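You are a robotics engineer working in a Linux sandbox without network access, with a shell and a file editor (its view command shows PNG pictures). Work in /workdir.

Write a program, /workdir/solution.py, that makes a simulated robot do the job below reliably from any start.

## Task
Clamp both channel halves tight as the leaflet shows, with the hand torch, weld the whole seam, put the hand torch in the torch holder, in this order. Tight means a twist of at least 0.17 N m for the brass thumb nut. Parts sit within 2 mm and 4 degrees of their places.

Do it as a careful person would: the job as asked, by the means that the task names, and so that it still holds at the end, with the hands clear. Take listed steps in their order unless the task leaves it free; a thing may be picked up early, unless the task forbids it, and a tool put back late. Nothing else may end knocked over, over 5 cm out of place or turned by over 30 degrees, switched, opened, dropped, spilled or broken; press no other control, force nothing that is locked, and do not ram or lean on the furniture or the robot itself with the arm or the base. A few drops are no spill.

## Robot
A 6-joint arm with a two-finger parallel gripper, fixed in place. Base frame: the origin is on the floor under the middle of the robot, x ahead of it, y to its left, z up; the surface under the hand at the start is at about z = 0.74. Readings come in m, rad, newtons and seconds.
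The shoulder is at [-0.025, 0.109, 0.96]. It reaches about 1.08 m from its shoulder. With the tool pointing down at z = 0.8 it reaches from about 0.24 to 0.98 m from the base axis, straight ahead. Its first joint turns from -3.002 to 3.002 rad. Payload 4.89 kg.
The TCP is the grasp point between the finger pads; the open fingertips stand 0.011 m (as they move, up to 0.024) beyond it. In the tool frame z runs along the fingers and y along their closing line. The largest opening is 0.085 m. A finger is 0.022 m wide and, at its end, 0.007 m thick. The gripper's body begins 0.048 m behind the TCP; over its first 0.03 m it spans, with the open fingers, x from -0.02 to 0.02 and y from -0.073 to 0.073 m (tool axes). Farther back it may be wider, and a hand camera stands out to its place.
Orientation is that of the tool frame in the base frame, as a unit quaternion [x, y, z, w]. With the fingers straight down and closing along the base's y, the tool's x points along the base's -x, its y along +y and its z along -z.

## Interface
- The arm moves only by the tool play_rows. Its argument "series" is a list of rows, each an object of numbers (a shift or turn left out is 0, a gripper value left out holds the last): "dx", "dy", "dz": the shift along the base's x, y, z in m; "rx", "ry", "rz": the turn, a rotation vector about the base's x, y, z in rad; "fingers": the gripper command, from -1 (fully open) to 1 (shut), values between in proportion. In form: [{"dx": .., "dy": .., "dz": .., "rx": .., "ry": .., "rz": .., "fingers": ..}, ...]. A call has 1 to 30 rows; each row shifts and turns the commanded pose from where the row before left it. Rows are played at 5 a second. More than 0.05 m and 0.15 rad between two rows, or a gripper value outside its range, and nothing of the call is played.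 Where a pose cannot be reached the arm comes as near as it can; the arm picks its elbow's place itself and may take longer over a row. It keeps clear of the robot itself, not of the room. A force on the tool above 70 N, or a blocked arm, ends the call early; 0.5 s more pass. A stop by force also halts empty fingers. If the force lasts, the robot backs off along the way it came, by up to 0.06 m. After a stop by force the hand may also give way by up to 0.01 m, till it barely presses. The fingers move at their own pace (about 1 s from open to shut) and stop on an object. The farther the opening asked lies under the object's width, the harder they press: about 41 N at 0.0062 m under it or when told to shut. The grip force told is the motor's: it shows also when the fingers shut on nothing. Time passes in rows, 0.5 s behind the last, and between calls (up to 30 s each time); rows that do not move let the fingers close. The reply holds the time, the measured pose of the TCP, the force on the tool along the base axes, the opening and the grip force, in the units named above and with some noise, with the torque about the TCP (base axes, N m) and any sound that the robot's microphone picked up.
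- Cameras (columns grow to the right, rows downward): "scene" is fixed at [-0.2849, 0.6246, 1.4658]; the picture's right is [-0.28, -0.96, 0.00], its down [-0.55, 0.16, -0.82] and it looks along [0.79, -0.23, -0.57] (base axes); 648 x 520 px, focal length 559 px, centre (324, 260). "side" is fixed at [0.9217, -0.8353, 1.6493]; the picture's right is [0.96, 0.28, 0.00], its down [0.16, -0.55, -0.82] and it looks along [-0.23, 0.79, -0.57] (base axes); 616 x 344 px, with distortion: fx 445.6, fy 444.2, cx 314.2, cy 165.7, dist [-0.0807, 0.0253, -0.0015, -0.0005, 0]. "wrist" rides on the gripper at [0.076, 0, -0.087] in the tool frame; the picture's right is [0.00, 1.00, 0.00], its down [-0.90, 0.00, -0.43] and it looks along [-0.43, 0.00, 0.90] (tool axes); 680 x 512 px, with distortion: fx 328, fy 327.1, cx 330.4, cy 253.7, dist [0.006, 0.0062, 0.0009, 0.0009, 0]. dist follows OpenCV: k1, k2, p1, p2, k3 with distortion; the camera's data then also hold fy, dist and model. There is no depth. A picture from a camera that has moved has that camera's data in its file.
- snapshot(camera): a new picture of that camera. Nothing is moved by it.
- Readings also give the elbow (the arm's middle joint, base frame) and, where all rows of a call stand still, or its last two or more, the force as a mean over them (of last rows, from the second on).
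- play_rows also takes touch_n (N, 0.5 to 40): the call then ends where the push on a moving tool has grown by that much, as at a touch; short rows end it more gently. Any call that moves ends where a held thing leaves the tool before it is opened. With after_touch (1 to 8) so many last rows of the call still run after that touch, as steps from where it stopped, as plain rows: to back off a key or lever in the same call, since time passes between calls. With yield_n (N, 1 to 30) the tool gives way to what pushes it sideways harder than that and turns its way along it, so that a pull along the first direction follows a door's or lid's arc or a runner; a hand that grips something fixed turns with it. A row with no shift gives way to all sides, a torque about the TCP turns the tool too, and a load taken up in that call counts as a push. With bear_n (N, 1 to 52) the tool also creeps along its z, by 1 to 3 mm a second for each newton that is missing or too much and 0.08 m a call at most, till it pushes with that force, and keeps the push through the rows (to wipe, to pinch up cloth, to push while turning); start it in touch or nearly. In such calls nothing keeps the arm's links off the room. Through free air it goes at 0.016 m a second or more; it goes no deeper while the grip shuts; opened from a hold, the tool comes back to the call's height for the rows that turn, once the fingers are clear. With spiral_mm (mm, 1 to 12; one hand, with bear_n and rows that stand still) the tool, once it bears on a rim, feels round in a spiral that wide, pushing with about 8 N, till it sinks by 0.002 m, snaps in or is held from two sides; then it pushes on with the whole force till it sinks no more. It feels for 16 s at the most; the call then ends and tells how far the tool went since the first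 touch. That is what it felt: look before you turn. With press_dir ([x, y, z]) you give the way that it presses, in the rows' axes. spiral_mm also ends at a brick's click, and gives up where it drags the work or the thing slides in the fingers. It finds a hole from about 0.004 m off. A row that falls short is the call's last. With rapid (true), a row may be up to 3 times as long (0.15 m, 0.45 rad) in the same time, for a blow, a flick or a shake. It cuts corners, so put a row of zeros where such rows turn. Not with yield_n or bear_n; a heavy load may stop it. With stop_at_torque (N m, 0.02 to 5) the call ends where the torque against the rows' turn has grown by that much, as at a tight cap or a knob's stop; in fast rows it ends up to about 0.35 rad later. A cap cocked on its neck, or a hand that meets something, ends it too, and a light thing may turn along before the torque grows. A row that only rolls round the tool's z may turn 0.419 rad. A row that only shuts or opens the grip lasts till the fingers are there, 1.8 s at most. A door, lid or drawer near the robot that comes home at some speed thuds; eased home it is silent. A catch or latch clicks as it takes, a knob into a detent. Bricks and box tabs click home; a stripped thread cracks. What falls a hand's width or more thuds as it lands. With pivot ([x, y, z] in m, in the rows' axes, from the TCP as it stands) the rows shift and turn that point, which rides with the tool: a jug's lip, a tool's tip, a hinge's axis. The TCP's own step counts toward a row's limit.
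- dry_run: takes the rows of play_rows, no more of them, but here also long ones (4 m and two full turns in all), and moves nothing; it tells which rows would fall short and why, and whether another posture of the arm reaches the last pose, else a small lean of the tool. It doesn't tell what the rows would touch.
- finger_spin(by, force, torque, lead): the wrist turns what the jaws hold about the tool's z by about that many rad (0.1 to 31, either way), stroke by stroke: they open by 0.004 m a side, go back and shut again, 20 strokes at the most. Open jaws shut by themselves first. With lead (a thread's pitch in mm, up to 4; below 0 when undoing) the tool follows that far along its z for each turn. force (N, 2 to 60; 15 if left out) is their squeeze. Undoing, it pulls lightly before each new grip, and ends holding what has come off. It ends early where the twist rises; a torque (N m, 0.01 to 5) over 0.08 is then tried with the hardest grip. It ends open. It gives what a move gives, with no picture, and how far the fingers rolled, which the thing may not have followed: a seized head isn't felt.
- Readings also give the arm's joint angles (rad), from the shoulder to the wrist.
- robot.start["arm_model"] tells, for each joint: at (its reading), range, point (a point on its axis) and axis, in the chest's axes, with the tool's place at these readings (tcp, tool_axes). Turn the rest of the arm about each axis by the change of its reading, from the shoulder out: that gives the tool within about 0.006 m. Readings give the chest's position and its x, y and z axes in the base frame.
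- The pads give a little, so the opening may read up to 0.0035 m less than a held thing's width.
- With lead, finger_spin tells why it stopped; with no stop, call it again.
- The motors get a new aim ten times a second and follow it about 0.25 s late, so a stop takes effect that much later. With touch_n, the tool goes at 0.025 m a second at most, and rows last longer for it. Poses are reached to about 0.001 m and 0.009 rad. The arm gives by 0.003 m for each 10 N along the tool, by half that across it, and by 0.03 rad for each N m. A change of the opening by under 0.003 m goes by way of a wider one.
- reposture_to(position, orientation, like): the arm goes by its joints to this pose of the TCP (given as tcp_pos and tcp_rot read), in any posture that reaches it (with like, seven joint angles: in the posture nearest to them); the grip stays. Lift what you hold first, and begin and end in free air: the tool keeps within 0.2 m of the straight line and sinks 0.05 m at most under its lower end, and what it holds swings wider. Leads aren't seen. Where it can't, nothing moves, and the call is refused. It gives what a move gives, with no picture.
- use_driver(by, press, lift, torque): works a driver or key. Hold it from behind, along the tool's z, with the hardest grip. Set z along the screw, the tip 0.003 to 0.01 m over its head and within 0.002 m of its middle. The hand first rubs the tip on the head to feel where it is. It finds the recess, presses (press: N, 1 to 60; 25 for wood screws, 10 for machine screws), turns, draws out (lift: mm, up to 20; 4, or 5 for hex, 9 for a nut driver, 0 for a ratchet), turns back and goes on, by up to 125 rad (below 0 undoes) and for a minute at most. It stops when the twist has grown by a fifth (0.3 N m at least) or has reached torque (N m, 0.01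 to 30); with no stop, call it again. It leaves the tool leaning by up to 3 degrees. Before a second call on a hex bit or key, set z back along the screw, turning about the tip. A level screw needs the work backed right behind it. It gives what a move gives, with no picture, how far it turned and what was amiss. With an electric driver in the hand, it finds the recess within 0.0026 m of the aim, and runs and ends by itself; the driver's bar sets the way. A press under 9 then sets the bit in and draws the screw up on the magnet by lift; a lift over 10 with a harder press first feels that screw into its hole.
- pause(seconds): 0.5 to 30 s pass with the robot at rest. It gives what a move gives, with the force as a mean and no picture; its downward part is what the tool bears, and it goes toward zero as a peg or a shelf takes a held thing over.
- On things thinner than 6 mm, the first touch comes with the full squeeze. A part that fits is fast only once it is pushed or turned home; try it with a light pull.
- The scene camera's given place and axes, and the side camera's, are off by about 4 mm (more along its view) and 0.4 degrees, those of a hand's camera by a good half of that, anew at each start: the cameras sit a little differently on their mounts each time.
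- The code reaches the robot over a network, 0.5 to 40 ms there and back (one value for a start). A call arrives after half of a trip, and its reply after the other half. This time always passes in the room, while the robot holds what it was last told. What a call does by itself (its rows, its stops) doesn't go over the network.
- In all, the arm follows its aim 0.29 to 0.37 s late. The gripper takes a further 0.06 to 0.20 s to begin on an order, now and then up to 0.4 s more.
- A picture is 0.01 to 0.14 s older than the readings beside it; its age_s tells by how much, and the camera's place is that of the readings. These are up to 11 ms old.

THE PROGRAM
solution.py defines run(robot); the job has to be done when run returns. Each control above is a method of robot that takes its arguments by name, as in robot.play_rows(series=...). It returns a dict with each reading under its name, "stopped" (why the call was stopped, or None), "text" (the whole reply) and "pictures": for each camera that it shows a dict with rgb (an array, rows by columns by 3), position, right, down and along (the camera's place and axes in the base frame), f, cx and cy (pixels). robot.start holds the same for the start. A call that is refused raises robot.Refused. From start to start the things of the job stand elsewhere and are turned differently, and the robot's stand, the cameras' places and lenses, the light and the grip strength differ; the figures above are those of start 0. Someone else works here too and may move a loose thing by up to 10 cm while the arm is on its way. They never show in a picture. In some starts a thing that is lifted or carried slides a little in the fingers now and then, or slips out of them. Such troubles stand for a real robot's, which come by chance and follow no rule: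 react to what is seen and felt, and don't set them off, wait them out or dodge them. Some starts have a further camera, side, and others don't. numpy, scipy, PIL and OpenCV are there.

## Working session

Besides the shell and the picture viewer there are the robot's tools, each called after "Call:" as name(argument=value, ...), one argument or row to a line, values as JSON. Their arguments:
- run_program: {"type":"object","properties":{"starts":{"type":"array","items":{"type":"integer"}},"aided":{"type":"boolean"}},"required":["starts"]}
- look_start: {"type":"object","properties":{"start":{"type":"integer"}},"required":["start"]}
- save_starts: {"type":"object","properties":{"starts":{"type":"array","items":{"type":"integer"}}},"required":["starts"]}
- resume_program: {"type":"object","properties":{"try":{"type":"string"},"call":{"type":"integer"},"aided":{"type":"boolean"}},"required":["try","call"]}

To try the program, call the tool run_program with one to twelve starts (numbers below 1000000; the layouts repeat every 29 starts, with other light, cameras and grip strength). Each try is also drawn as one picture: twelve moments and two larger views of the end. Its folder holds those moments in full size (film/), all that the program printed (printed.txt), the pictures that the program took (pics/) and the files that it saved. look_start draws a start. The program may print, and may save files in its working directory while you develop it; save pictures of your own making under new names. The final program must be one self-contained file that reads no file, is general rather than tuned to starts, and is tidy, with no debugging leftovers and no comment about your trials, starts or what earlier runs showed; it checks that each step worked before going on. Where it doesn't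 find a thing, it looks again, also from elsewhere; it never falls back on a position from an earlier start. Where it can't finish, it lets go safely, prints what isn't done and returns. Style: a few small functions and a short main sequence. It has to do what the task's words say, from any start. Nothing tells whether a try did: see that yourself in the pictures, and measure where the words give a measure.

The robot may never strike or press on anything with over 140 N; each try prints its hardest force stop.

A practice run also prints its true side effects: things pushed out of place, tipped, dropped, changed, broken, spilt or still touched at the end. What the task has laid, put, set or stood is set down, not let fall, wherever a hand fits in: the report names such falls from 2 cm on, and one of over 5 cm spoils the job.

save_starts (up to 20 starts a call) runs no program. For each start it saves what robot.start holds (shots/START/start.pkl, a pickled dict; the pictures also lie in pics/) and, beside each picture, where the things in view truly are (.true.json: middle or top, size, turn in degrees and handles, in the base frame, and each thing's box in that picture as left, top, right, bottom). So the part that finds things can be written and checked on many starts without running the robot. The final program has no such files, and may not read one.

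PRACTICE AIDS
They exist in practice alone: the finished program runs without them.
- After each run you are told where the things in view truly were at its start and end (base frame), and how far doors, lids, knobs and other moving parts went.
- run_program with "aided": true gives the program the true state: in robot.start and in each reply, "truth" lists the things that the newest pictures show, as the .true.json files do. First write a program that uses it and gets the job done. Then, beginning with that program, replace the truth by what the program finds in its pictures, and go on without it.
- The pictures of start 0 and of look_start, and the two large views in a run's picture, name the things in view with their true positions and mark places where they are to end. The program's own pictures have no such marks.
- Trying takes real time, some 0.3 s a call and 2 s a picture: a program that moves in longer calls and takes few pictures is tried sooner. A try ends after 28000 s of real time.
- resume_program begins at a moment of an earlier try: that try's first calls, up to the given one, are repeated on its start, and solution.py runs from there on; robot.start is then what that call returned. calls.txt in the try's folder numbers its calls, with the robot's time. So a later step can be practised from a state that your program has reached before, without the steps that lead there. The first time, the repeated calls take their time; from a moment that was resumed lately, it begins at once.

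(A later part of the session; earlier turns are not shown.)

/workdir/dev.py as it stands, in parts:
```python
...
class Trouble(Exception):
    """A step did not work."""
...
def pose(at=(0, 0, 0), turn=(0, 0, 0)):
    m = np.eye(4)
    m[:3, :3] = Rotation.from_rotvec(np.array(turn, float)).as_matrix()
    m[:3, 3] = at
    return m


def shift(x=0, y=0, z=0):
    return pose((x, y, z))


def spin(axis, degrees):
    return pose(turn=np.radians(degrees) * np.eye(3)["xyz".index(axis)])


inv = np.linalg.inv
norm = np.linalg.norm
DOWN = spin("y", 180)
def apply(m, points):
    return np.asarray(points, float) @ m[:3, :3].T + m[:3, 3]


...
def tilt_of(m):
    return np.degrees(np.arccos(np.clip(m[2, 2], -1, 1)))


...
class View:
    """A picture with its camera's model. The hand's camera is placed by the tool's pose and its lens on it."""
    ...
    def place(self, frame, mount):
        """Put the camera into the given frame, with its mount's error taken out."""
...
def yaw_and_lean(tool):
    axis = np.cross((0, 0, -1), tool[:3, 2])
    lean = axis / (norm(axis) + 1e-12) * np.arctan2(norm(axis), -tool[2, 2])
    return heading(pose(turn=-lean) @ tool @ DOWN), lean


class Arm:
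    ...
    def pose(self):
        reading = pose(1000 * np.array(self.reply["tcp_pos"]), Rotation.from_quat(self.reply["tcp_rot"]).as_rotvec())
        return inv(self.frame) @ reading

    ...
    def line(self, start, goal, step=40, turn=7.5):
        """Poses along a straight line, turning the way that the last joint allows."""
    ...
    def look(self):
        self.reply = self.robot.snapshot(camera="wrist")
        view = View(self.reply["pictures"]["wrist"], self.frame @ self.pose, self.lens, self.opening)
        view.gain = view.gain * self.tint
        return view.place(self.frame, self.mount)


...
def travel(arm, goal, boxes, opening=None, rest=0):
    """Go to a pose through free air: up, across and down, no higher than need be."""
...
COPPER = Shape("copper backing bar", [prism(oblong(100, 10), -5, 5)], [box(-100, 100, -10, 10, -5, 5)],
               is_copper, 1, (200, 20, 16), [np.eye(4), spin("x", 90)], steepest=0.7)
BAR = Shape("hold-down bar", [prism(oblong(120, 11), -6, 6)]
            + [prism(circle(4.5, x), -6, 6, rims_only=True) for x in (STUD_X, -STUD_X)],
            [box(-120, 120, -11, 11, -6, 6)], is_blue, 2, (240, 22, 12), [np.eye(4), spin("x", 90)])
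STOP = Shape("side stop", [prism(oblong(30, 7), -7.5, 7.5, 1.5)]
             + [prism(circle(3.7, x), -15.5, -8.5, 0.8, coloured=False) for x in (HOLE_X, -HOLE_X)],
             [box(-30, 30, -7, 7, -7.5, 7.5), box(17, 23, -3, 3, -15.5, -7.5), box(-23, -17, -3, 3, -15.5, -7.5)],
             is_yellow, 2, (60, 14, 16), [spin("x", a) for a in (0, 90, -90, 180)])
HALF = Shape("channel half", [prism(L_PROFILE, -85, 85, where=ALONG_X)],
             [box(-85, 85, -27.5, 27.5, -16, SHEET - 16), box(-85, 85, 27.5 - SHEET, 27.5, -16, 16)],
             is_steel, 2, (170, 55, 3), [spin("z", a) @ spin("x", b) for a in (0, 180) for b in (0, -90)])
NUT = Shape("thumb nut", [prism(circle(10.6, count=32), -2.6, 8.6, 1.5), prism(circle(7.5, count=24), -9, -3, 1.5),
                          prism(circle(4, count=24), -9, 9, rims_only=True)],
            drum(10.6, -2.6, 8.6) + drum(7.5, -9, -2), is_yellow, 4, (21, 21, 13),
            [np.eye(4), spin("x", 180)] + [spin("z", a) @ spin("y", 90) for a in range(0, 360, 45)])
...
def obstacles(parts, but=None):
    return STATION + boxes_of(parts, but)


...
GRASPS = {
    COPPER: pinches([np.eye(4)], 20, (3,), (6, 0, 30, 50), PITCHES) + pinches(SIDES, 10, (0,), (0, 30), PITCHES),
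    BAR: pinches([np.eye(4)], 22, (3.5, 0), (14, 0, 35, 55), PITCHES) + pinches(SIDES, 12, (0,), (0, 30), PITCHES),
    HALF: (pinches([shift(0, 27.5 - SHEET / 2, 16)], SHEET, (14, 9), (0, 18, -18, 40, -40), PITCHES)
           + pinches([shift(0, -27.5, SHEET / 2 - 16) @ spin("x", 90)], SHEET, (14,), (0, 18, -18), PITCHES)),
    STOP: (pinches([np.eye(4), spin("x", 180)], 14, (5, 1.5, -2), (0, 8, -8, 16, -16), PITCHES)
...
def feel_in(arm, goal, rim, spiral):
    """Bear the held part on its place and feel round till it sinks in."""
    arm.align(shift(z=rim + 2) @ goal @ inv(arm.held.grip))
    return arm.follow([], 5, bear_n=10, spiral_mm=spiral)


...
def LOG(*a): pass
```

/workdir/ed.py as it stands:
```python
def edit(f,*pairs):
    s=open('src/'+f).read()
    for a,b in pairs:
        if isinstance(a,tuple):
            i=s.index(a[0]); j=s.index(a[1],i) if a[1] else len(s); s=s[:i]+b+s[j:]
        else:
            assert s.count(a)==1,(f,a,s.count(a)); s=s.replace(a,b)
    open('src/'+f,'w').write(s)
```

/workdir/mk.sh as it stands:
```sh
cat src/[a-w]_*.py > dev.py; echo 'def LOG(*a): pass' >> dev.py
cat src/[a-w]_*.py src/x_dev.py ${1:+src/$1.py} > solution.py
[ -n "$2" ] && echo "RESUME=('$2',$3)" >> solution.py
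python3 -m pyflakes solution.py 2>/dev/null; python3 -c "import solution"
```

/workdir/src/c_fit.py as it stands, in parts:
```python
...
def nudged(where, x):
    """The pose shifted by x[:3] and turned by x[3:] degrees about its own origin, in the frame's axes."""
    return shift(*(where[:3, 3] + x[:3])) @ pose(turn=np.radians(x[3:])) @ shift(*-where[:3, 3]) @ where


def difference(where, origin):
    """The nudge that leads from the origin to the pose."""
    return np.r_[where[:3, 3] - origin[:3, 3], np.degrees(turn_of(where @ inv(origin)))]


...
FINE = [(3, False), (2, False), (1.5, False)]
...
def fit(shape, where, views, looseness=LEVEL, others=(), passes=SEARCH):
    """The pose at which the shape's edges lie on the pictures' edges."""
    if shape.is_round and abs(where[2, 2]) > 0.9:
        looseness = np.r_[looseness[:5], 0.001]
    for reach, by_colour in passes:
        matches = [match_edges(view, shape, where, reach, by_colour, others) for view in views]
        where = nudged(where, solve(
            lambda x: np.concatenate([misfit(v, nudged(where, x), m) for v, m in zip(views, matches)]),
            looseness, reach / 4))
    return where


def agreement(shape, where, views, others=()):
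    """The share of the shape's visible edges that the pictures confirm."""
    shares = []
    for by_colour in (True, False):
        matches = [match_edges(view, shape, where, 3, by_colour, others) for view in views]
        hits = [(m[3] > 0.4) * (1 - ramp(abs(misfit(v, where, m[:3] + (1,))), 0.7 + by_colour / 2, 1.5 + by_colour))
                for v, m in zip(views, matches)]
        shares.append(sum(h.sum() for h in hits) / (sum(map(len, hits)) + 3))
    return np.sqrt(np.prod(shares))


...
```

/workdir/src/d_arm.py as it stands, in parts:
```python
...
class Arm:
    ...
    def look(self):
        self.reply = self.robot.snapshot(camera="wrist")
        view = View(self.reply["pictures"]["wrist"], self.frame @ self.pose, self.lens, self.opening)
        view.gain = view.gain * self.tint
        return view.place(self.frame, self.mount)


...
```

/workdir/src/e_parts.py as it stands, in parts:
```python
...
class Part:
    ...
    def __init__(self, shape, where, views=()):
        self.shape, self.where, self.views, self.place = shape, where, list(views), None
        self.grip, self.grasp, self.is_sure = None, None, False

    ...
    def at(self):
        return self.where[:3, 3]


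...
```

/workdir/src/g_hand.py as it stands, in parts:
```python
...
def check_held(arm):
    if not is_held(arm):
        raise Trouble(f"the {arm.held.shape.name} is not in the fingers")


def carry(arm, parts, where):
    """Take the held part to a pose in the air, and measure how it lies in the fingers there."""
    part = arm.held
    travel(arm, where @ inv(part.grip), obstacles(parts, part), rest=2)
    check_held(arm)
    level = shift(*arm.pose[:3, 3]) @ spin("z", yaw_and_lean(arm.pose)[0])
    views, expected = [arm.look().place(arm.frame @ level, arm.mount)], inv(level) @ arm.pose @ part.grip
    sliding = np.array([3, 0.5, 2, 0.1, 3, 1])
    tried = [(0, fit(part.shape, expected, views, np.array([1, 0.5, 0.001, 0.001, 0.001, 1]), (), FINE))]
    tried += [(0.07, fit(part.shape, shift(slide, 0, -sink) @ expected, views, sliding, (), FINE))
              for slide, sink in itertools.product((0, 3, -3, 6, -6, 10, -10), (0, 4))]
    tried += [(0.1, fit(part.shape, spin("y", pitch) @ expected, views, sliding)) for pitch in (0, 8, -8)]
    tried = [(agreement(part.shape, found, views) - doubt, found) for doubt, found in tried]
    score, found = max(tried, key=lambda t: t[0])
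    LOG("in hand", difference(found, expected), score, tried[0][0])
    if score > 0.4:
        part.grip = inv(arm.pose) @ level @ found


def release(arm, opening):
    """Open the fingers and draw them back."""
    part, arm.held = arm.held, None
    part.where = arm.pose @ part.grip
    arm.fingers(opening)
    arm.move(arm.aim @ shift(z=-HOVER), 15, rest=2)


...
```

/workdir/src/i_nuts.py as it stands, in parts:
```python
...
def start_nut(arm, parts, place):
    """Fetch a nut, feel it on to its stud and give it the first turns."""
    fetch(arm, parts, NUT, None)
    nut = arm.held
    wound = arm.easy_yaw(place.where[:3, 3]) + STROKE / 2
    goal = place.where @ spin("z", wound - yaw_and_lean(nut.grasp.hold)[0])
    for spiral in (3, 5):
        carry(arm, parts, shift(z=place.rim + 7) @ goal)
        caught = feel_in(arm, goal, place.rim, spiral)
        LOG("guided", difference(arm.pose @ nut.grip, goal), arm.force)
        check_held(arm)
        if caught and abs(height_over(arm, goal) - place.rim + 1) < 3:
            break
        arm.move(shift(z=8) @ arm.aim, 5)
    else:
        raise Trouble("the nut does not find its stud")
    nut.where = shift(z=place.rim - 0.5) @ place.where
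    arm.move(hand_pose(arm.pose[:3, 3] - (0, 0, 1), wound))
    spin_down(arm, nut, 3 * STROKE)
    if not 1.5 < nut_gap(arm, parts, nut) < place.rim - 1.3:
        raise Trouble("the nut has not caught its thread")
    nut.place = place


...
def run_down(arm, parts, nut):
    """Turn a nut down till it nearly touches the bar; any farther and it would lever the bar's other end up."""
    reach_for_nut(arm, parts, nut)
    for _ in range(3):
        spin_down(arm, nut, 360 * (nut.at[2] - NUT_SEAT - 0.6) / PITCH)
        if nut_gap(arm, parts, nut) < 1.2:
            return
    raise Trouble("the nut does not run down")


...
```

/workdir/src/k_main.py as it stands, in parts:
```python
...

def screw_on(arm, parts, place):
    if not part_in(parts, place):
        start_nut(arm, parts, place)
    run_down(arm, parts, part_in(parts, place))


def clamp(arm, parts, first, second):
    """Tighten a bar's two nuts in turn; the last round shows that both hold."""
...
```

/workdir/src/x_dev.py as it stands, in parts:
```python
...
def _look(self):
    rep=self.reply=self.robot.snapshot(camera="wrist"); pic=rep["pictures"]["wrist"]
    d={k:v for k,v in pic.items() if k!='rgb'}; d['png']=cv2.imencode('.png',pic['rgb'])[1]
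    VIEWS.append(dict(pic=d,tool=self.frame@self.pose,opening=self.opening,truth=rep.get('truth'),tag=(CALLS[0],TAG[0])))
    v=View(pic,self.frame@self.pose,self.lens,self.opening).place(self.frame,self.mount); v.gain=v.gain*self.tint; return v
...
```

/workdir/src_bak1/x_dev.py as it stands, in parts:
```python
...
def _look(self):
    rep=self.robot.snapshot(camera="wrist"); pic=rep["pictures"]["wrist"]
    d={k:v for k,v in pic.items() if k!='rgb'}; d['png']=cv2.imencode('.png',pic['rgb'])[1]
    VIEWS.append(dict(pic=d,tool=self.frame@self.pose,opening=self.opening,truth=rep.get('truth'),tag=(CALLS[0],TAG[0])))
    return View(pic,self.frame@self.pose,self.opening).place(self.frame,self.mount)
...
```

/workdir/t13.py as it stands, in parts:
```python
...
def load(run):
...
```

View /workdir/v/a.png

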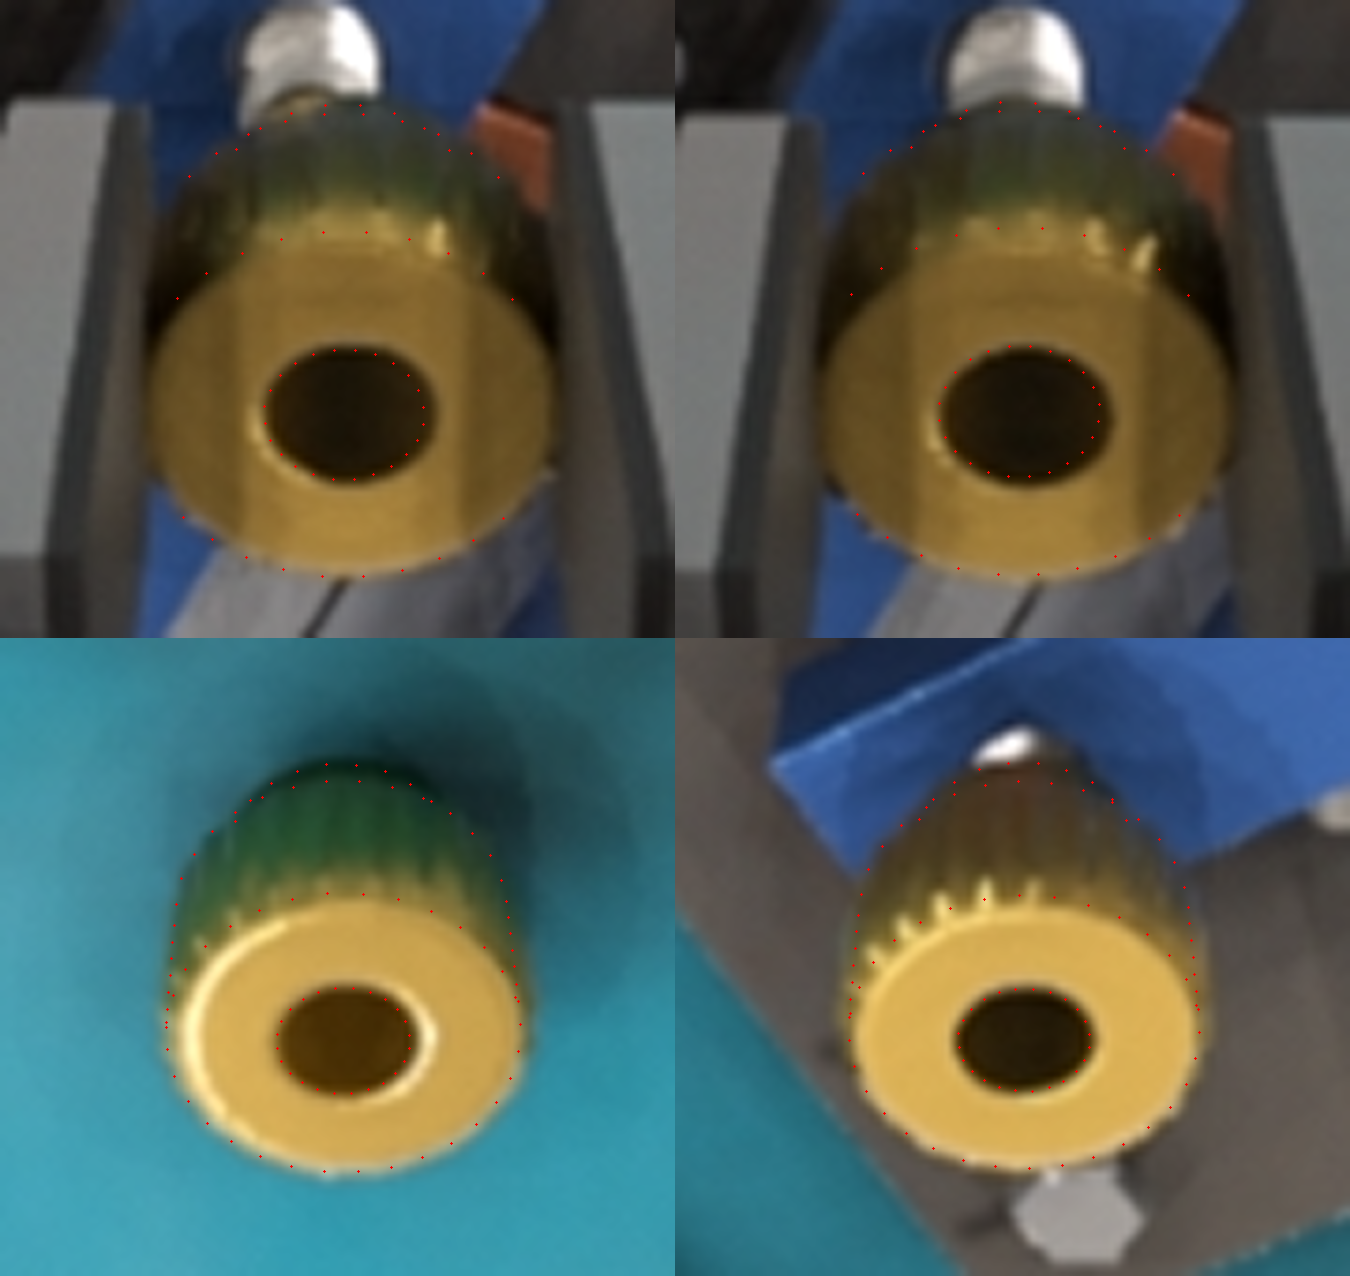

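```bash
cd /workdir && python3 - <<'E'
from ed import edit
edit('c_fit.py',
('''def agreement(shape, where, views, others=()):
    """The share of the shape's visible edges that the pictures confirm."""
    shares = []
    for by_colour in (True, False):
''','''def agreement(shape, where, views, others=(), tests=(True, False)):
    """The share of the shape's visible edges that the pictures confirm, by their colour and by their contrast."""
    shares = []
    for by_colour in tests:
'''),
("return np.sqrt(np.prod(shares))","return np.prod(shares) ** (1 / len(shares))"),
("    if shape.is_round and abs(where[2, 2]) > 0.9:","    if shape.is_round and abs(where[2, 2]) > 0.8:"))
edit('g_hand.py',
(('def carry(arm','def release('),'''def pose_in_fingers(shape, expected, view):
    """The agreement and pose of a held part that may have shifted along the pads, sunk or pitched between them.

    The frame is level, with y along the closing line. A nut mirrors what is around it, so only its edges count.
    """
    shifting, sagging = np.array([3, 0.5, 0.001, 0.001, 0.001, 1]), np.array([0.3, 0.5, 3, 0.001, 3, 1])
    tried = [fit(shape, shift(x) @ expected, [view], shifting, (), FINE) for x in (0, 1.5, -1.5, 4, -4, 8, -8)]
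    tried += [fit(shape, nudged(expected, np.array([0, 0, -sink, 0, pitch, 0])), [view], sagging, (), FINE)
              for sink, pitch in itertools.product((0, 2, 4, 7), (0, 4, -4, 12, -12, 24, -24))]
    tried += [] if shape.is_round else [fit(shape, expected, [view], sagging)]
    tests = (False,) if shape.is_round else (True, False)
    doubts = [abs(difference(found, expected)) @ (0.02, 0.02, 0.02, 0, 0.006, 0) for found in tried]
    scores = [agreement(shape, found, [view], (), tests) - doubt for found, doubt in zip(tried, doubts)]
    return max(scores), tried[np.argmax(scores)]


def carry(arm, parts, where):
    """Take the held part to a pose in the air, and measure how it lies in the fingers there."""
    part = arm.held
    travel(arm, where @ inv(part.grip), obstacles(parts, part), rest=2)
    check_held(arm)
    view = arm.look()
    level = shift(*arm.pose[:3, 3]) @ spin("z", yaw_and_lean(arm.pose)[0])
    expected = inv(level) @ arm.pose @ part.grip
    score, found = pose_in_fingers(part.shape, expected, view.place(arm.frame @ level, arm.mount))
    LOG("in hand", difference(found, expected), score)
    if score > 0.4:
        part.grip = inv(arm.pose) @ level @ found


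'''))
E
sh mk.sh; cat > t21.py <<'E'
from t13 import *
import time
V=load('019')
def G(sh,**k): return [g for g in GRASPS[sh] if g.cost==0 and tilt_of(g.hold)>179]
for c,sh in ((37,COPPER),(58,STOP),(73,STOP),(92,HALF),(107,HALF),(125,BAR),(145,BAR),(162,NUT),(204,NUT),(170,NUT),(177,NUT),(209,NUT)):
    v=V[c]; tool=v.tool; level=shift(*tool[:3,3])@spin('z',yaw_and_lean(tool)[0])
    nm=sh.name.split()[-1] if sh is not COPPER else 'copper'
    ts=[apply(inv(v.frame@level),1000*np.array(t['centre'])) for t in v.truth if nm in t['name']]; t=min(ts,key=norm)
    gs=[g for g in GRASPS[sh] if tilt_of(g.hold)>179 and g.cost<31]
    g=min(gs,key=lambda g:norm((inv(level)@tool@inv(g.hold))[:3,3]-t)+0.01*g.cost)
    v.place(v.frame@level,v.mount)
    for d in ((0,0,0,0),(0,0,4,0),(3,0,0,0),(0,0,2,5)):
        exp=nudged(inv(level)@tool@inv(g.hold),np.array([*d[:3],0,d[3],0.])); t0=time.time()
        s,f=pose_in_fingers(sh,exp,v)
        print(c,nm,d,'%.2f'%s,'found-truth',(f[:3,3]-t).round(1),'turn',difference(f,inv(level)@tool@inv(g.hold))[3:].round(1),'%.1fs'%(time.time()-t0))
E
python3 t21.py
```

```text
37 copper (0, 0, 0, 0) 0.90 found-truth [0.  0.5 0.3] turn [-0.  -0.2  0.2] 1.3s
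37 copper (0, 0, 4, 0) 0.82 found-truth [0.1 0.5 0.3] turn [-0.  -0.2  0.2] 1.3s
37 copper (3, 0, 0, 0) 0.86 found-truth [0.9 0.5 0.1] turn [-0.  -0.   0.2] 1.5s
37 copper (0, 0, 2, 5) 0.83 found-truth [0.1 0.5 0.2] turn [-0.  -0.3  0.2] 1.4s
58 stop (0, 0, 0, 0) 0.76 found-truth [-0.6 -0.2  4.5] turn [ 0.   1.3 -0.5] 1.5s
58 stop (0, 0, 4, 0) 0.84 found-truth [-0.3 -0.1  3.6] turn [ 0.  -0.3 -0.3] 1.5s
58 stop (3, 0, 0, 0) 0.71 found-truth [-0.4 -0.1  4.2] turn [ 0.   1.  -0.5] 1.5s
58 stop (0, 0, 2, 5) 0.78 found-truth [-0.7 -0.2  4.6] turn [ 0.   1.2 -0.5] 1.5s
73 stop (0, 0, 0, 0) 0.71 found-truth [-0.4  0.3  6. ] turn [ 0.   3.3 -0.8] 1.6s
73 stop (0, 0, 4, 0) 0.82 found-truth [0.2 0.7 5.4] turn [ 0.  -0.   0.1] 1.5s
73 stop (3, 0, 0, 0) 0.83 found-truth [1.  0.7 3.4] turn [-0.  -0.3 -0. ] 1.7s
73 stop (0, 0, 2, 5) 0.75 found-truth [-0.4  0.3  6.1] turn [ 0.   3.4 -0.8] 1.6s
92 half (0, 0, 0, 0) 0.90 found-truth [-0.4  0.5 -0.3] turn [ 0.  -0.3  0.1] 1.4s
92 half (0, 0, 4, 0) 0.82 found-truth [-0.4  0.5 -0.3] turn [ 0.  -0.3  0.1] 1.5s
92 half (3, 0, 0, 0) 0.86 found-truth [-0.4  0.5 -0.4] turn [-0.  -0.2  0.1] 1.4s
92 half (0, 0, 2, 5) 0.83 found-truth [-0.4  0.5 -0.3] turn [-0.  -0.3  0.1] 1.4s
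107 half (0, 0, 0, 0) 0.68 found-truth [ 0.2  0.7 -0.8] turn [-0.  0. -0.] 1.4s
107 half (0, 0, 4, 0) 0.58 found-truth [ 0.3  0.8 -0.4] turn [-0.   0.1  0. ] 1.5s
107 half (3, 0, 0, 0) 0.65 found-truth [ 0.2  0.7 -0.8] turn [-0.  0. -0.] 1.5s
107 half (0, 0, 2, 5) 0.59 found-truth [ 0.3  0.8 -0.4] turn [0.  0.1 0. ] 1.6s
125 bar (0, 0, 0, 0) 0.82 found-truth [-0.2  0.  -0.1] turn [ 0.   0.1 -0.1] 1.5s
125 bar (0, 0, 4, 0) 0.74 found-truth [-0.2  0.  -0.1] turn [ 0.   0.1 -0.1] 1.5s
125 bar (3, 0, 0, 0) 0.75 found-truth [ 3.   0.1 -0.1] turn [-0.  -0.2 -0. ] 1.5s
125 bar (0, 0, 2, 5) 0.74 found-truth [-0.2  0.   0.1] turn [ 0.  -0.1 -0. ] 1.4s
145 bar (0, 0, 0, 0) 0.83 found-truth [0.2 0.8 0.9] turn [-0. -0.  0.] 1.4s
145 bar (0, 0, 4, 0) 0.75 found-truth [-0.7  0.8  0.5] turn [ 0.  -0.5  0. ] 1.4s
145 bar (3, 0, 0, 0) 0.81 found-truth [2.3 0.8 0.6] turn [ 0.  -0.5  0. ] 1.4s
145 bar (0, 0, 2, 5) 0.75 found-truth [0.1 0.8 0.6] turn [ 0.  -0.7  0.1] 1.4s
162 nut (0, 0, 0, 0) 0.55 found-truth [-0.1  0.1 -0.3] turn [-0.  0.  0.] 1.5s
162 nut (0, 0, 4, 0) 0.57 found-truth [-3.1 -0.   3.7] turn [-0.  0.  0.] 1.5s
162 nut (3, 0, 0, 0) 0.48 found-truth [ 4.  -0.2 -4.7] turn [ 0.  -2.5  0. ] 1.5s
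162 nut (0, 0, 2, 5) 0.58 found-truth [-1.8  0.1  1.7] turn [-0.  5.  0.] 1.5s
204 nut (0, 0, 0, 0) 0.67 found-truth [-1.4 -0.   2. ] turn [-0.  -0.2  0. ] 1.5s
204 nut (0, 0, 4, 0) 0.75 found-truth [-2.3  0.1  3.4] turn [-0. -0.  0.] 1.5s
204 nut (3, 0, 0, 0) 0.64 found-truth [ 0.9  0.3 -0.8] turn [-0.   3.1  0. ] 1.6s
204 nut (0, 0, 2, 5) 0.72 found-truth [-1.3  0.1  2. ] turn [-0.   4.3  0. ] 1.6s
170 nut (0, 0, 0, 0) 0.61 found-truth [ 0.4  0.1 -1.3] turn [ -0.  -16.9   0. ] 1.6s
170 nut (0, 0, 4, 0) 0.54 found-truth [ 0.4  0.1 -1.3] turn [ -0.  -16.9   0. ] 1.5s
170 nut (3, 0, 0, 0) 0.44 found-truth [ 3.6  0.2 -3. ] turn [  0.  -31.8   0. ] 1.6s
170 nut (0, 0, 2, 5) 0.54 found-truth [ 0.5  0.1 -1.5] turn [  0.  -17.9   0. ] 1.6s
177 nut (0, 0, 0, 0) 0.59 found-truth [ 0.   0.3 -0.8] turn [  0.  -19.4  -0. ] 1.6s
177 nut (0, 0, 4, 0) 0.57 found-truth [ 0.   0.3 -0.8] turn [  0.  -19.4  -0. ] 1.6s
177 nut (3, 0, 0, 0) 0.44 found-truth [ 3.2  0.1 -3.4] turn [  0.  -30.8   0. ] 1.6s
177 nut (0, 0, 2, 5) 0.56 found-truth [ 0.   0.3 -0.9] turn [ -0.  -19.6  -0. ] 1.6s
209 nut (0, 0, 0, 0) 0.68 found-truth [-0.7  0.1  2.1] turn [-0.  0.  0.] 1.5s
209 nut (0, 0, 4, 0) 0.56 found-truth [ 0.3 -0.   0.5] turn [-0.  -1.1  0. ] 1.4s
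209 nut (3, 0, 0, 0) 0.61 found-truth [-0.7  0.2  2.1] turn [-0.  0.  0.] 1.4s
209 nut (0, 0, 2, 5) 0.59 found-truth [0.3 0.  0.3] turn [0.  1.5 0. ] 1.3s
```

```bash
cd /workdir && python3 - <<'E'
from ed import edit
edit('i_nuts.py',
('''        caught = feel_in(''','''        if tilt_of(DOWN @ nut.grip) > 10:
            raise Trouble("the nut has turned in the fingers")
        caught = feel_in('''),
('''    raise Trouble("the nut does not run down")
''','''    nut.place, nut.is_stuck = None, True
    raise Trouble("the nut does not run down")
'''))
edit('e_parts.py',
("self.grip, self.grasp, self.is_sure = None, None, False","self.grip, self.grasp, self.is_sure, self.is_stuck = None, None, False, False"))
edit('k_main.py',
('''def screw_on(arm, parts, place):
''','''def screw_on(arm, parts, place):
    """Start a nut on its stud, unless a mishap has left one there, and run it down."""
    for nut in parts:
        if nut.shape is NUT and norm(nut.at - place.where[:3, 3] - (0, 0, 4)) < 6 and not nut.is_stuck:
            if norm(nut.at[:2] - place.where[:2, 3]) < 2 and tilt_of(nut.where) < 10:
                nut.place, nut.where = place, shift(*place.where[:2, 3], nut.at[2])
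'''))
E
sh mk.sh
```

```text
(no output)
```

Call:
run_program(
  starts=[43],
  aided=true,
)

```text
start 43: the program crashed; ended at 6 s after 3 calls; force stops 0; side effects: none; picture: runs/020_start43/film.png
truly, at the start (base frame, m): copper backing bar middle [0.636, 0.495, 0.757], turned -45.0 degrees; side stop middle [0.482, 0.291, 0.751], turned 132.0 degrees; steel channel half middle [0.269, 0.457, 0.756], turned 69.0 degrees; blue hold-down bar middle [0.388, 0.643, 0.758], turned -45.0 degrees; side stop middle [0.682, 0.007, 0.751], turned -112.0 degrees; steel channel half middle [0.345, 0.575, 0.756], turned -45.0 degrees; blue hold-down bar middle [0.425, 0.68, 0.758], turned -45.0 degrees; brass thumb nut middle [0.495, 0.225, 0.749], turned -32.0 degrees; brass thumb nut middle [0.554, 0.133, 0.749], turned 62.0 degrees; brass thumb nut middle [0.368, 0.377, 0.749], turned 158.0 degrees; brass thumb nut middle [0.862, 0.108, 0.749], turned -57.0 degrees; hand torch middle [0.786, 0.156, 0.829], turned -45.0 degrees; seam jig middle [0.541, 0.4, 0.759], turned -45.0 degrees; torch holder top [0.771, 0.141, 0.747], turned -45.0 degrees
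truly, at the end (base frame, m): copper backing bar middle [0.636, 0.495, 0.757], turned -45.0 degrees; side stop middle [0.482, 0.291, 0.751], turned 132.0 degrees; steel channel half middle [0.269, 0.457, 0.756], turned 69.0 degrees; blue hold-down bar middle [0.388, 0.643, 0.758], turned -45.0 degrees; side stop middle [0.682, 0.007, 0.751], turned -112.0 degrees; steel channel half middle [0.345, 0.575, 0.756], turned -45.0 degrees; blue hold-down bar middle [0.425, 0.68, 0.758], turned -45.0 degrees; brass thumb nut middle [0.495, 0.225, 0.749], turned -32.0 degrees; brass thumb nut middle [0.554, 0.133, 0.749], turned 62.0 degrees; brass thumb nut middle [0.368, 0.377, 0.749], turned 158.0 degrees; brass thumb nut middle [0.862, 0.108, 0.749], turned -57.0 degrees; hand torch middle [0.786, 0.156, 0.829], turned -45.0 degrees; seam jig middle [0.541, 0.4, 0.759], turned -45.0 degrees; torch holder top [0.771, 0.141, 0.747], turned -45.0 degrees; hand torch cable middle [0.85, 0.403, 0.773]
Traceback (most recent call last):
  File "solution.py", line 1686, in run
    else: survey(arm, parts, find_jig(arm))  # DEV
                             ~~~~~~~~^^^^^
  File "solution.py", line 722, in find_jig
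    views = [look_from(arm, camera_at(arm, 60, -100, 370), boxes)]
             ~~~~~~~~~^^^^^^^^^^^^^^^^^^^^^^^^^^^^^^^^^^^^^^^^^^^
  File "solution.py", line 686, in look_from
    return arm.look()
           ~~~~~~~~^^
  File "solution.py", line 1720, in _look
    VIEWS.append(dict(pic=d,tool=self.frame@self.pose,opening=self.opening,truth=rep.get('truth'),tag=(CALLS[0],TAG[0])))
                                            ^^^^^^^^^
  File "solution.py", line 502, in pose
    reading = pose(1000 * np.array(self.reply["tcp_pos"]), Rotation.from_quat(self.reply["tcp_rot"]).as_rotvec())
                                   ~~~~~~~~~~^^^^^^^^^^^
KeyError: 'tcp_pos'
```

```bash
cd /workdir && python3 - <<'E'
from ed import edit
edit('d_arm.py',
('''        self.reply = self.robot.snapshot(camera="wrist")
        view = View(self.reply["pictures"]["wrist"], self.frame @ self.pose, self.lens, self.opening)
''','''        picture = self.robot.snapshot(camera="wrist")["pictures"]["wrist"]
        view = View(picture, self.frame @ self.pose, self.lens, self.opening)
'''))
edit('x_dev.py',('''rep=self.reply=self.robot''','''rep=self.robot'''))
E
sh mk.sh
```

```text
(no output)
```

Call:
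run_program(
  starts=[43],
  aided=true,
)

```text
start 43: the program ran to its end; ended at 919 s after 409 calls; force stops 0; side effects: none; picture: runs/021_start43/film.png
truly, at the start (base frame, m): copper backing bar middle [0.636, 0.495, 0.757], turned -45.0 degrees; side stop middle [0.482, 0.291, 0.751], turned 132.0 degrees; steel channel half middle [0.269, 0.457, 0.756], turned 69.0 degrees; blue hold-down bar middle [0.388, 0.643, 0.758], turned -45.0 degrees; side stop middle [0.682, 0.007, 0.751], turned -112.0 degrees; steel channel half middle [0.345, 0.575, 0.756], turned -45.0 degrees; blue hold-down bar middle [0.425, 0.68, 0.758], turned -45.0 degrees; brass thumb nut middle [0.495, 0.225, 0.749], turned -32.0 degrees; brass thumb nut middle [0.554, 0.133, 0.749], turned 62.0 degrees; brass thumb nut middle [0.368, 0.377, 0.749], turned 158.0 degrees; brass thumb nut middle [0.862, 0.108, 0.749], turned -57.0 degrees; hand torch middle [0.786, 0.156, 0.829], turned -45.0 degrees; seam jig middle [0.541, 0.4, 0.759], turned -45.0 degrees; torch holder top [0.771, 0.141, 0.747], turned -45.0 degrees
truly, at the end (base frame, m): copper backing bar middle [0.54, 0.4, 0.75], turned -45.0 degrees; side stop middle [0.585, 0.444, 0.758], turned 135.0 degrees; steel channel half middle [0.521, 0.38, 0.771], turned 135.0 degrees; blue hold-down bar middle [0.557, 0.417, 0.764], turned 135.0 degrees; side stop middle [0.497, 0.355, 0.758], turned -45.0 degrees; steel channel half middle [0.56, 0.42, 0.771], turned -45.0 degrees; blue hold-down bar middle [0.524, 0.383, 0.764], turned 135.0 degrees; brass thumb nut middle [0.484, 0.491, 0.779], turned 87.0 degrees; brass thumb nut middle [0.598, 0.308, 0.779], turned 175.0 degrees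; brass thumb nut middle [0.632, 0.342, 0.779], turned -114.0 degrees; brass thumb nut middle [0.45, 0.457, 0.779], turned 62.0 degrees; hand torch middle [0.787, 0.156, 0.829], turned -45.0 degrees; seam jig middle [0.541, 0.4, 0.759], turned -45.0 degrees; torch holder top [0.771, 0.141, 0.747], turned -45.0 degrees; hand torch cable middle [0.852, 0.38, 0.773]
[66] TROUBLE the side stop is not in the fingers
```

```bash
cd /workdir; f=runs/021_start43/full.txt; grep -v "align\|still there\|discover" $f | sed 's/; the commanded pose.*//; s/the tool went since the first touch/went/' | cut -c1-230 | awk -F'[][]' '($2>=45 && $2<=95) || $2>=165' | grep -v "at grasp\|lifted" | head -190
```

```text
[46] seated [ 0.   -0.36 -0.   -0.    0.   -0.04] 0.93 [-0.23 -0.38 -1.34  0.   -0.63 -0.05]
[46] == checkpoint seat a side stop cpu 35.12 wall 122.84 sim 98.80
[56] in hand [ 0.33  0.36 -0.   -0.    0.    0.1 ] 0.89
[58]   > play_rows {'bear_n': 10, 'spiral_mm': 3} t 122.30 F [-0.1, -0.2, 2.7] M [0.05, 0.01, -0.06] w 0.01 | went: [0.0006, 0.0001, 0.0] / stopped in row 5: it sank and bears again, or is held from two sides
[58] guided [ 0.36  0.8  -0.39 -0.21 -0.08  0.1 ] [ 1.66 -0.09  6.34]
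[61] seated [ 0.26  0.36  0.   -0.    0.    0.13] 0.79 [ 0.82  0.35 -1.56 -0.02 -0.44  0.14]
[61] == checkpoint seat a side stop cpu 37.21 wall 155.57 sim 125.80
[66] TROUBLE the side stop is not in the fingers
[83] in hand [ 0.07  0.4  -0.   -0.    0.    0.12] 0.90
[85]   > play_rows {'bear_n': 10, 'spiral_mm': 3} t 177.40 F [-0.3, 0.9, 1.3] M [0.01, -0.01, -0.06] w 0.01 | went: [0.0, -0.0007, 0.0] / stopped in row 5: it sank and bears again, or is held from two sides
[85] guided [ 0.66  0.14 -0.02  0.65  0.26  0.4 ] [ 0.33 -0.9   5.78]
[88] seated [ 0.49 -0.04  0.    0.    0.    0.16] 0.80 [ 0.62 -0.04 -0.98 -0.    0.65  0.14]
[88] == checkpoint seat a channel half cpu 42.43 wall 217.56 sim 180.90
[168] in hand [-0.83  0.18  0.    0.    0.   -0.  ] 0.58
[170]   > play_rows {'bear_n': 10, 'spiral_mm': 3} t 360.40 F [-0.8, 0.8, 2.1] M [-0.01, 0.01, 0.04] w 0.02 | went: [0.0, -0.0002, -0.0002] / stopped in row 5: it sank and bears again, or is held from two sides
[170] guided [ 0.63 -0.11  7.1   0.51  0.27  0.03] [ 1.71 -1.66  6.96]
[172] stroke 280.07 21.40 [ 1.91  1.77 -0.1 ] [105.    23.66  66.16] None
[175] stroke 279.80 21.20 [-0.35  0.07  0.5 ] [105.22  24.01  67.16] None
[178] stroke 279.69 21.40 [-0.64  0.21 -0.1 ] [105.36  23.73  66.16] None
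[181] nut gap [105.14  23.84  42.82] 0.56 [105.    24.    43.58] [105.64  23.73  65.56]
[182] stroke 231.24 21.80 [-0.14  0.28 -1.9 ] [105.29  23.94  65.16] None
[185] stroke 232.03 21.10 [-0.42  3.96 -0.6 ] [104.65  24.15  63.36] None
[188] stroke 232.07 21.80 [ 2.83  1.84 -0.1 ] [105.43  23.8   62.46] None
[191] stroke 231.60 22.00 [ 2.48  1.06 -0.3 ] [105.07  24.01  61.66] None
[194] nut gap [105.07  23.93  40.14] 0.54 [105.   24.   39.6] [105.36  23.3   62.46]
[194] == checkpoint screw on a thumb nut cpu 58.86 wall 479.97 sim 418.30
[196] inspect thumb nut [  91.17 -156.14    9.  ] 0.00 0.78
[204] in hand [-0.28  0.27  0.21 -0.    4.75 -0.  ] 0.60
[208]   > play_rows {'bear_n': 10, 'spiral_mm': 3} t 453.60 F [-0.1, -1.4, 1.1] M [-0.01, 0.03, 0.04] w 0.02 | went: [0.0001, 0.0001, -0.0003] / stopped in row 5: it sank and bears again, or is held from two sides
[208] guided [ 0.35 -0.29  7.34 -0.38 -0.12  0.37] [ 0.73 -0.17  7.12]
[210] stroke 280.07 21.90 [-0.29 -3.53  0.8 ] [-104.23   23.67   66.68] None
[213] stroke 280.00 21.00 [-0.5  -0.64  0.4 ] [-104.94   24.52   66.48] None
[216] stroke 280.07 21.50 [ 4.17 -1.35  0.7 ] [-104.51   24.24   65.48] None
[219] nut gap [-104.89   23.92   42.94] 0.57 [-105.     24.     43.58] [-105.01   24.02   64.48]
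[220] stroke 240.76 21.10 [ 4.45 -1.77  0.  ] [-104.44   24.16   64.08] None
[223] stroke 240.47 21.10 [ 3.82 -1.13  0.6 ] [-104.65   24.09   63.08] None
[226] stroke 240.14 21.10 [ 1.06 -1.06  0.7 ] [-104.94   24.09   61.98] None
[229] stroke 239.97 21.30 [ 2.47 -2.19  0.4 ] [-105.15   24.16   61.38] None
[232] nut gap [-104.86   23.92   39.93] 0.54 [-105.    24.    39.6] [-105.36   24.94   61.18]
[232] == checkpoint tighten a pair of thumb nuts cpu 66.12 wall 583.54 sim 512.80
[235] stroke 234.78 21.20 [-0.57 -0.71 -2.  ] [-104.94   24.09   60.28] None
[239]   > play_rows {'stop_at_torque': 0.24} t 534.90 F [-0.5, -0.2, 1.6] M [-0.01, 0.01, -0.07] w 0.02 | stopped in row 23: the torque grew by the amount asked
[239] stroke 161.60 21.70 [-0.21 -0.49  1.6 ] [-104.58   24.16   59.98] stopped in row 23: the torque grew by the amount asked
[240]   > play_rows {'stop_at_torque': 0.24} t 536.10 F [-0.2, -0.5, 0.2] M [0.03, 0.02, -0.15] w 0.02 | stopped in row 3: the torque grew by the amount asked
[240] stroke 1.51 21.10 [ 0.21 -0.49  0.2 ] [-104.58   24.16   59.98] stopped in row 3: the torque grew by the amount asked
[243] nut gap [-104.92   24.     38.35] 0.62 [-105.   24.   39.] [-105.43   23.6    60.58]
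[248] stroke 234.98 20.90 [ 4.8  -3.82 -0.1 ] [105.64  23.58  61.16] None
[252]   > play_rows {'stop_at_torque': 0.24} t 565.70 F [-1.1, -1.4, 0.4] M [-0.01, 0.01, -0.15] w 0.02 | stopped in row 28: the torque grew by the amount asked
[252] stroke 200.76 21.50 [ 0.21 -1.77  0.4 ] [105.14  23.94  59.96] stopped in row 28: the torque grew by the amount asked
[256]   > play_rows {'stop_at_torque': 0.24} t 573.00 F [1.1, -0.1, 0.1] M [0.0, 0.0, -0.14] w 0.02 | stopped in row 5: the torque grew by the amount asked
[256] stroke 20.61 21.20 [0.85 0.71 0.1 ] [105.43  23.94  61.16] stopped in row 5: the torque grew by the amount asked
[259] nut gap [105.11  23.9   38.49] 0.57 [105.  24.  39.] [105.5   24.01  61.16]
[263]   > play_rows {'stop_at_torque': 0.24} t 583.00 F [-0.1, 1.4, -0.2] M [-0.03, -0.03, -0.19] w 0.02 | stopped in row 4: the torque grew by the amount asked
[263] stroke 14.49 20.90 [-1.06  0.92 -0.2 ] [-105.43   23.45   60.38] stopped in row 4: the torque grew by the amount asked
[264]   > play_rows {'stop_at_torque': 0.24} t 584.20 F [0.2, 0.9, 0.7] M [0.0, 0.01, -0.22] w 0.02 | stopped in row 4: the torque grew by the amount asked
[264] stroke 2.66 20.90 [-0.49  0.78  0.7 ] [-105.72   23.45   60.38] stopped in row 4: the torque grew by the amount asked
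[267] nut gap [-104.88   23.95   38.49] 0.57 [-105.   24.   39.] [-104.8    23.81   60.38]
[267] == checkpoint screw on a thumb nut cpu 67.45 wall 691.32 sim 586.70
[270] inspect thumb nut [ 198.12 -179.11    9.  ] 0.00 0.81
[279] in hand [-0.62  0.46  0.87 -0.   -0.02  0.  ] 0.66
[282]   > play_rows {'bear_n': 10, 'spiral_mm': 3} t 626.10 F [-0.5, -0.7, 0.6] M [-0.02, -0.01, 0.0] w 0.02 | went: [0.0, -0.0003, -0.0003] / stopped in row 5: it sank and bears again, or is held from two sides
[282] guided [ 0.64 -0.57  8.11  0.34  0.2   0.6 ] [ 0.22 -1.29  7.2 ]
[284] stroke 280.22 21.10 [-1.06  0.07  2.8 ] [105.31 -24.07  67.61] None
[287] stroke 279.72 21.30 [ 0.21  0.35 -0.4 ] [105.3  -24.21  66.21] None
[290] stroke 279.75 21.30 [ 1.34 -3.18 -0.4 ] [105.23 -24.14  65.31] None
[293] nut gap [105.13 -24.12  42.99] 0.56 [105.   -24.    43.58] [105.23 -23.86  65.31]
[294] stroke 244.70 21.30 [ 3.32 -1.35 -0.1 ] [105.59 -24.64  64.71] None
[297] stroke 244.42 20.90 [ 0.92  0.63 -3.8 ] [104.95 -24.14  63.11] None
[300] stroke 244.01 21.10 [ 0.57 -0.42  0.1 ] [105.16 -23.93  61.91] None
[303] stroke 244.58 20.90 [ 1.06 -3.32 -0.3 ] [105.09 -24.    61.61] None
[306] nut gap [105.09 -24.15  40.04] 0.51 [105.  -24.   39.6] [105.3  -23.65  62.11]
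[306] == checkpoint screw on a thumb nut cpu 74.63 wall 813.23 sim 684.60
[308] inspect thumb nut [433.2   20.55   9.  ] 0.00 0.80
[317] in hand [-0.14  0.41  0.   -0.    0.   -0.  ] 0.60
[319]   > play_rows {'bear_n': 10, 'spiral_mm': 3} t 734.70 F [-0.8, 1.1, 0.0] M [0.07, -0.05, -0.1] w 0.02 | went: [0.0005, -0.0001, -0.002] / stopped in row 5: it sank and bears again, or is held from two sides
[319] guided [ 1.1   0.4   5.82  0.51 -0.37 -4.43] [ 0.11 -0.55  6.56]
[321] stroke 279.54 21.80 [ 0.21  0.49 -0.2 ] [-104.99  -23.85   66.03] None
[324] stroke 279.80 22.00 [-0.07 -0.78  0.3 ] [-104.42  -24.41   67.13] None
[327] stroke 279.68 21.20 [-1.55  2.12 -0.7 ] [-104.85  -23.85   65.83] None
[330] nut gap [-104.96  -24.02   43.33] 0.57 [-105.    -24.     43.59] [-104.64  -24.34   65.73]
[331] stroke 268.08 21.20 [-1.55  4.24 -0.6 ] [-105.2   -23.49   64.73] None
[334] stroke 268.54 21.30 [-0.42  0.14  0.3 ] [-104.42  -24.27   63.63] None
[337] stroke 268.39 21.40 [-0.99  2.69 -0.4 ] [-104.85  -23.85   61.63] None
[340] stroke 268.39 21.10 [-0.92  2.76  0.1 ] [-104.78  -24.2    61.93] None
[343] nut gap [-104.91  -24.04   39.91] 0.53 [-105.   -24.    39.6] [-104.28  -24.98   62.14]
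[343] == checkpoint tighten a pair of thumb nuts cpu 82.63 wall 972.14 sim 794.30
[346] stroke 235.00 21.50 [ 0.07 -0.07 -0.6 ] [-104.71  -23.71   61.33] None
[350]   > play_rows {'stop_at_torque': 0.24} t 812.00 F [0.1, 0.3, -0.1] M [-0.03, 0.05, -0.1] w 0.02 | stopped in row 7: the torque grew by the amount asked
[350] stroke 39.38 21.60 [-0.14  0.28 -0.1 ] [-105.06  -23.78   61.23] stopped in row 7: the torque grew by the amount asked
[351]   > play_rows {'stop_at_torque': 0.24} t 813.10 F [0.2, 0.5, -0.4] M [-0.01, -0.02, -0.09] w 0.02 | stopped in row 4: the torque grew by the amount asked
[351] stroke 2.32 22.20 [-0.21  0.49 -0.4 ] [-105.27  -23.85   61.23] stopped in row 4: the torque grew by the amount asked
[354] nut gap [-104.9   -24.02   38.84] 0.54 [-105.  -24.   39.] [-105.27  -23.85   61.13]
[359] stroke 235.21 21.30 [ 3.89 -1.77 -0.1 ] [105.52 -24.29  61.11] None
[363]   > play_rows {'stop_at_torque': 0.24} t 841.40 F [-0.9, -1.1, 0.9] M [-0.02, 0.03, -0.2] w 0.02 | stopped in row 25: the torque grew by the amount asked
[363] stroke 176.85 21.20 [ 0.14 -1.41  0.9 ] [105.16 -24.5   60.71] stopped in row 25: the torque grew by the amount asked
[364]   > play_rows {'stop_at_torque': 0.24} t 842.60 F [-0.1, -0.5, -0.1] M [-0.03, 0.03, -0.22] w 0.02 | stopped in row 4: the torque grew by the amount asked
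[364] stroke 2.56 21.20 [ 0.28 -0.42 -0.1 ] [105.09 -24.    60.81] stopped in row 4: the torque grew by the amount asked
[367] nut gap [105.07 -24.02  38.76] 0.63 [105. -24.  39.] [105.16 -23.93  60.81]
[371]   > play_rows {'stop_at_torque': 0.24} t 853.60 F [1.0, 0.7, -0.6] M [0.03, 0.03, -0.27] w 0.02 | stopped in row 4: the torque grew by the amount asked
[371] stroke 8.02 21.10 [ 0.21  1.2  -0.6 ] [-105.27  -24.13   60.33] stopped in row 4: the torque grew by the amount asked
[372]   > play_rows {'stop_at_torque': 0.24} t 854.90 F [-0.1, -0.1, 0.6] M [0.01, -0.01, -0.25] w 0.02 | stopped in row 4: the torque grew by the amount asked
[372] stroke 4.38 21.10 [-0.   -0.14  0.6 ] [-105.34  -24.06   60.33] stopped in row 4: the torque grew by the amount asked
[375] nut gap [-104.9   -24.01   38.64] 0.60 [-105.  -24.   39.] [-105.2   -24.06   61.43]
[375] == checkpoint weld the seam cpu 84.30 wall 1079.12 sim 857.10
[377] torch home [-0.28 -0.97  0.    0.    0.    0.04] 0.97
[384] offsets [ 2.06 -5.31  1.29 -0.31 -0.49]
[386] torch in hand [ 0.86  0.59 -0.03  0.19 -0.35  0.  ]
[389] torch in hand [-0.68 -1.32  0.04 -0.54  0.25 -0.  ]
[392]   > play_rows {'touch_n': 2} t 887.40 F [0.0, -1.2, -3.0] M [-0.02, -0.12, -0.21] w 0.04 | stopped in row 9: the force on the tool changed by as much as was asked
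[392] touch [82.73 -0.31 18.58] [ 0.85 -0.85 -3.  ]
[393]   > play_rows {'bear_n': 5, 'press_dir': [0, 0, -1]} t 894.10 F [0.7, -1.9, 0.5] M [-0.22, -0.13, -0.07] w 0.04 | 
[393] pass [-84.91  -0.49  18.28] [ 1.84 -0.85  0.5 ] None
[396] torch in hand [-0.02 -0.13  0.   -0.05  0.    0.  ]
[398] torch in hand [ 0.01  1.17 -0.04  0.46 -0.   -0.  ]
[398] == checkpoint put the torch in its holder cpu 85.33 wall 1155.55 sim 899.30
[400] torch in hand [-0.12 -1.09  0.05 -0.42  0.04  0.  ]
[403] torch in hand [ 0.7   1.01 -0.05  0.4  -0.27 -0.  ]
[405]   > play_rows {'touch_n': 5} t 913.20 F [0.2, -0.2, -4.5] M [-0.08, 0.09, 0.0] w 0.04 | stopped in row 9: the force on the tool changed by as much as was asked
[405] torch down [ 2.04  0.55  0.22  0.21 -0.19  0.17] [ 0.28 -0.01 -4.5 ]
[408] torch home [1.31 0.27 0.   0.   0.   0.14] 0.96
```

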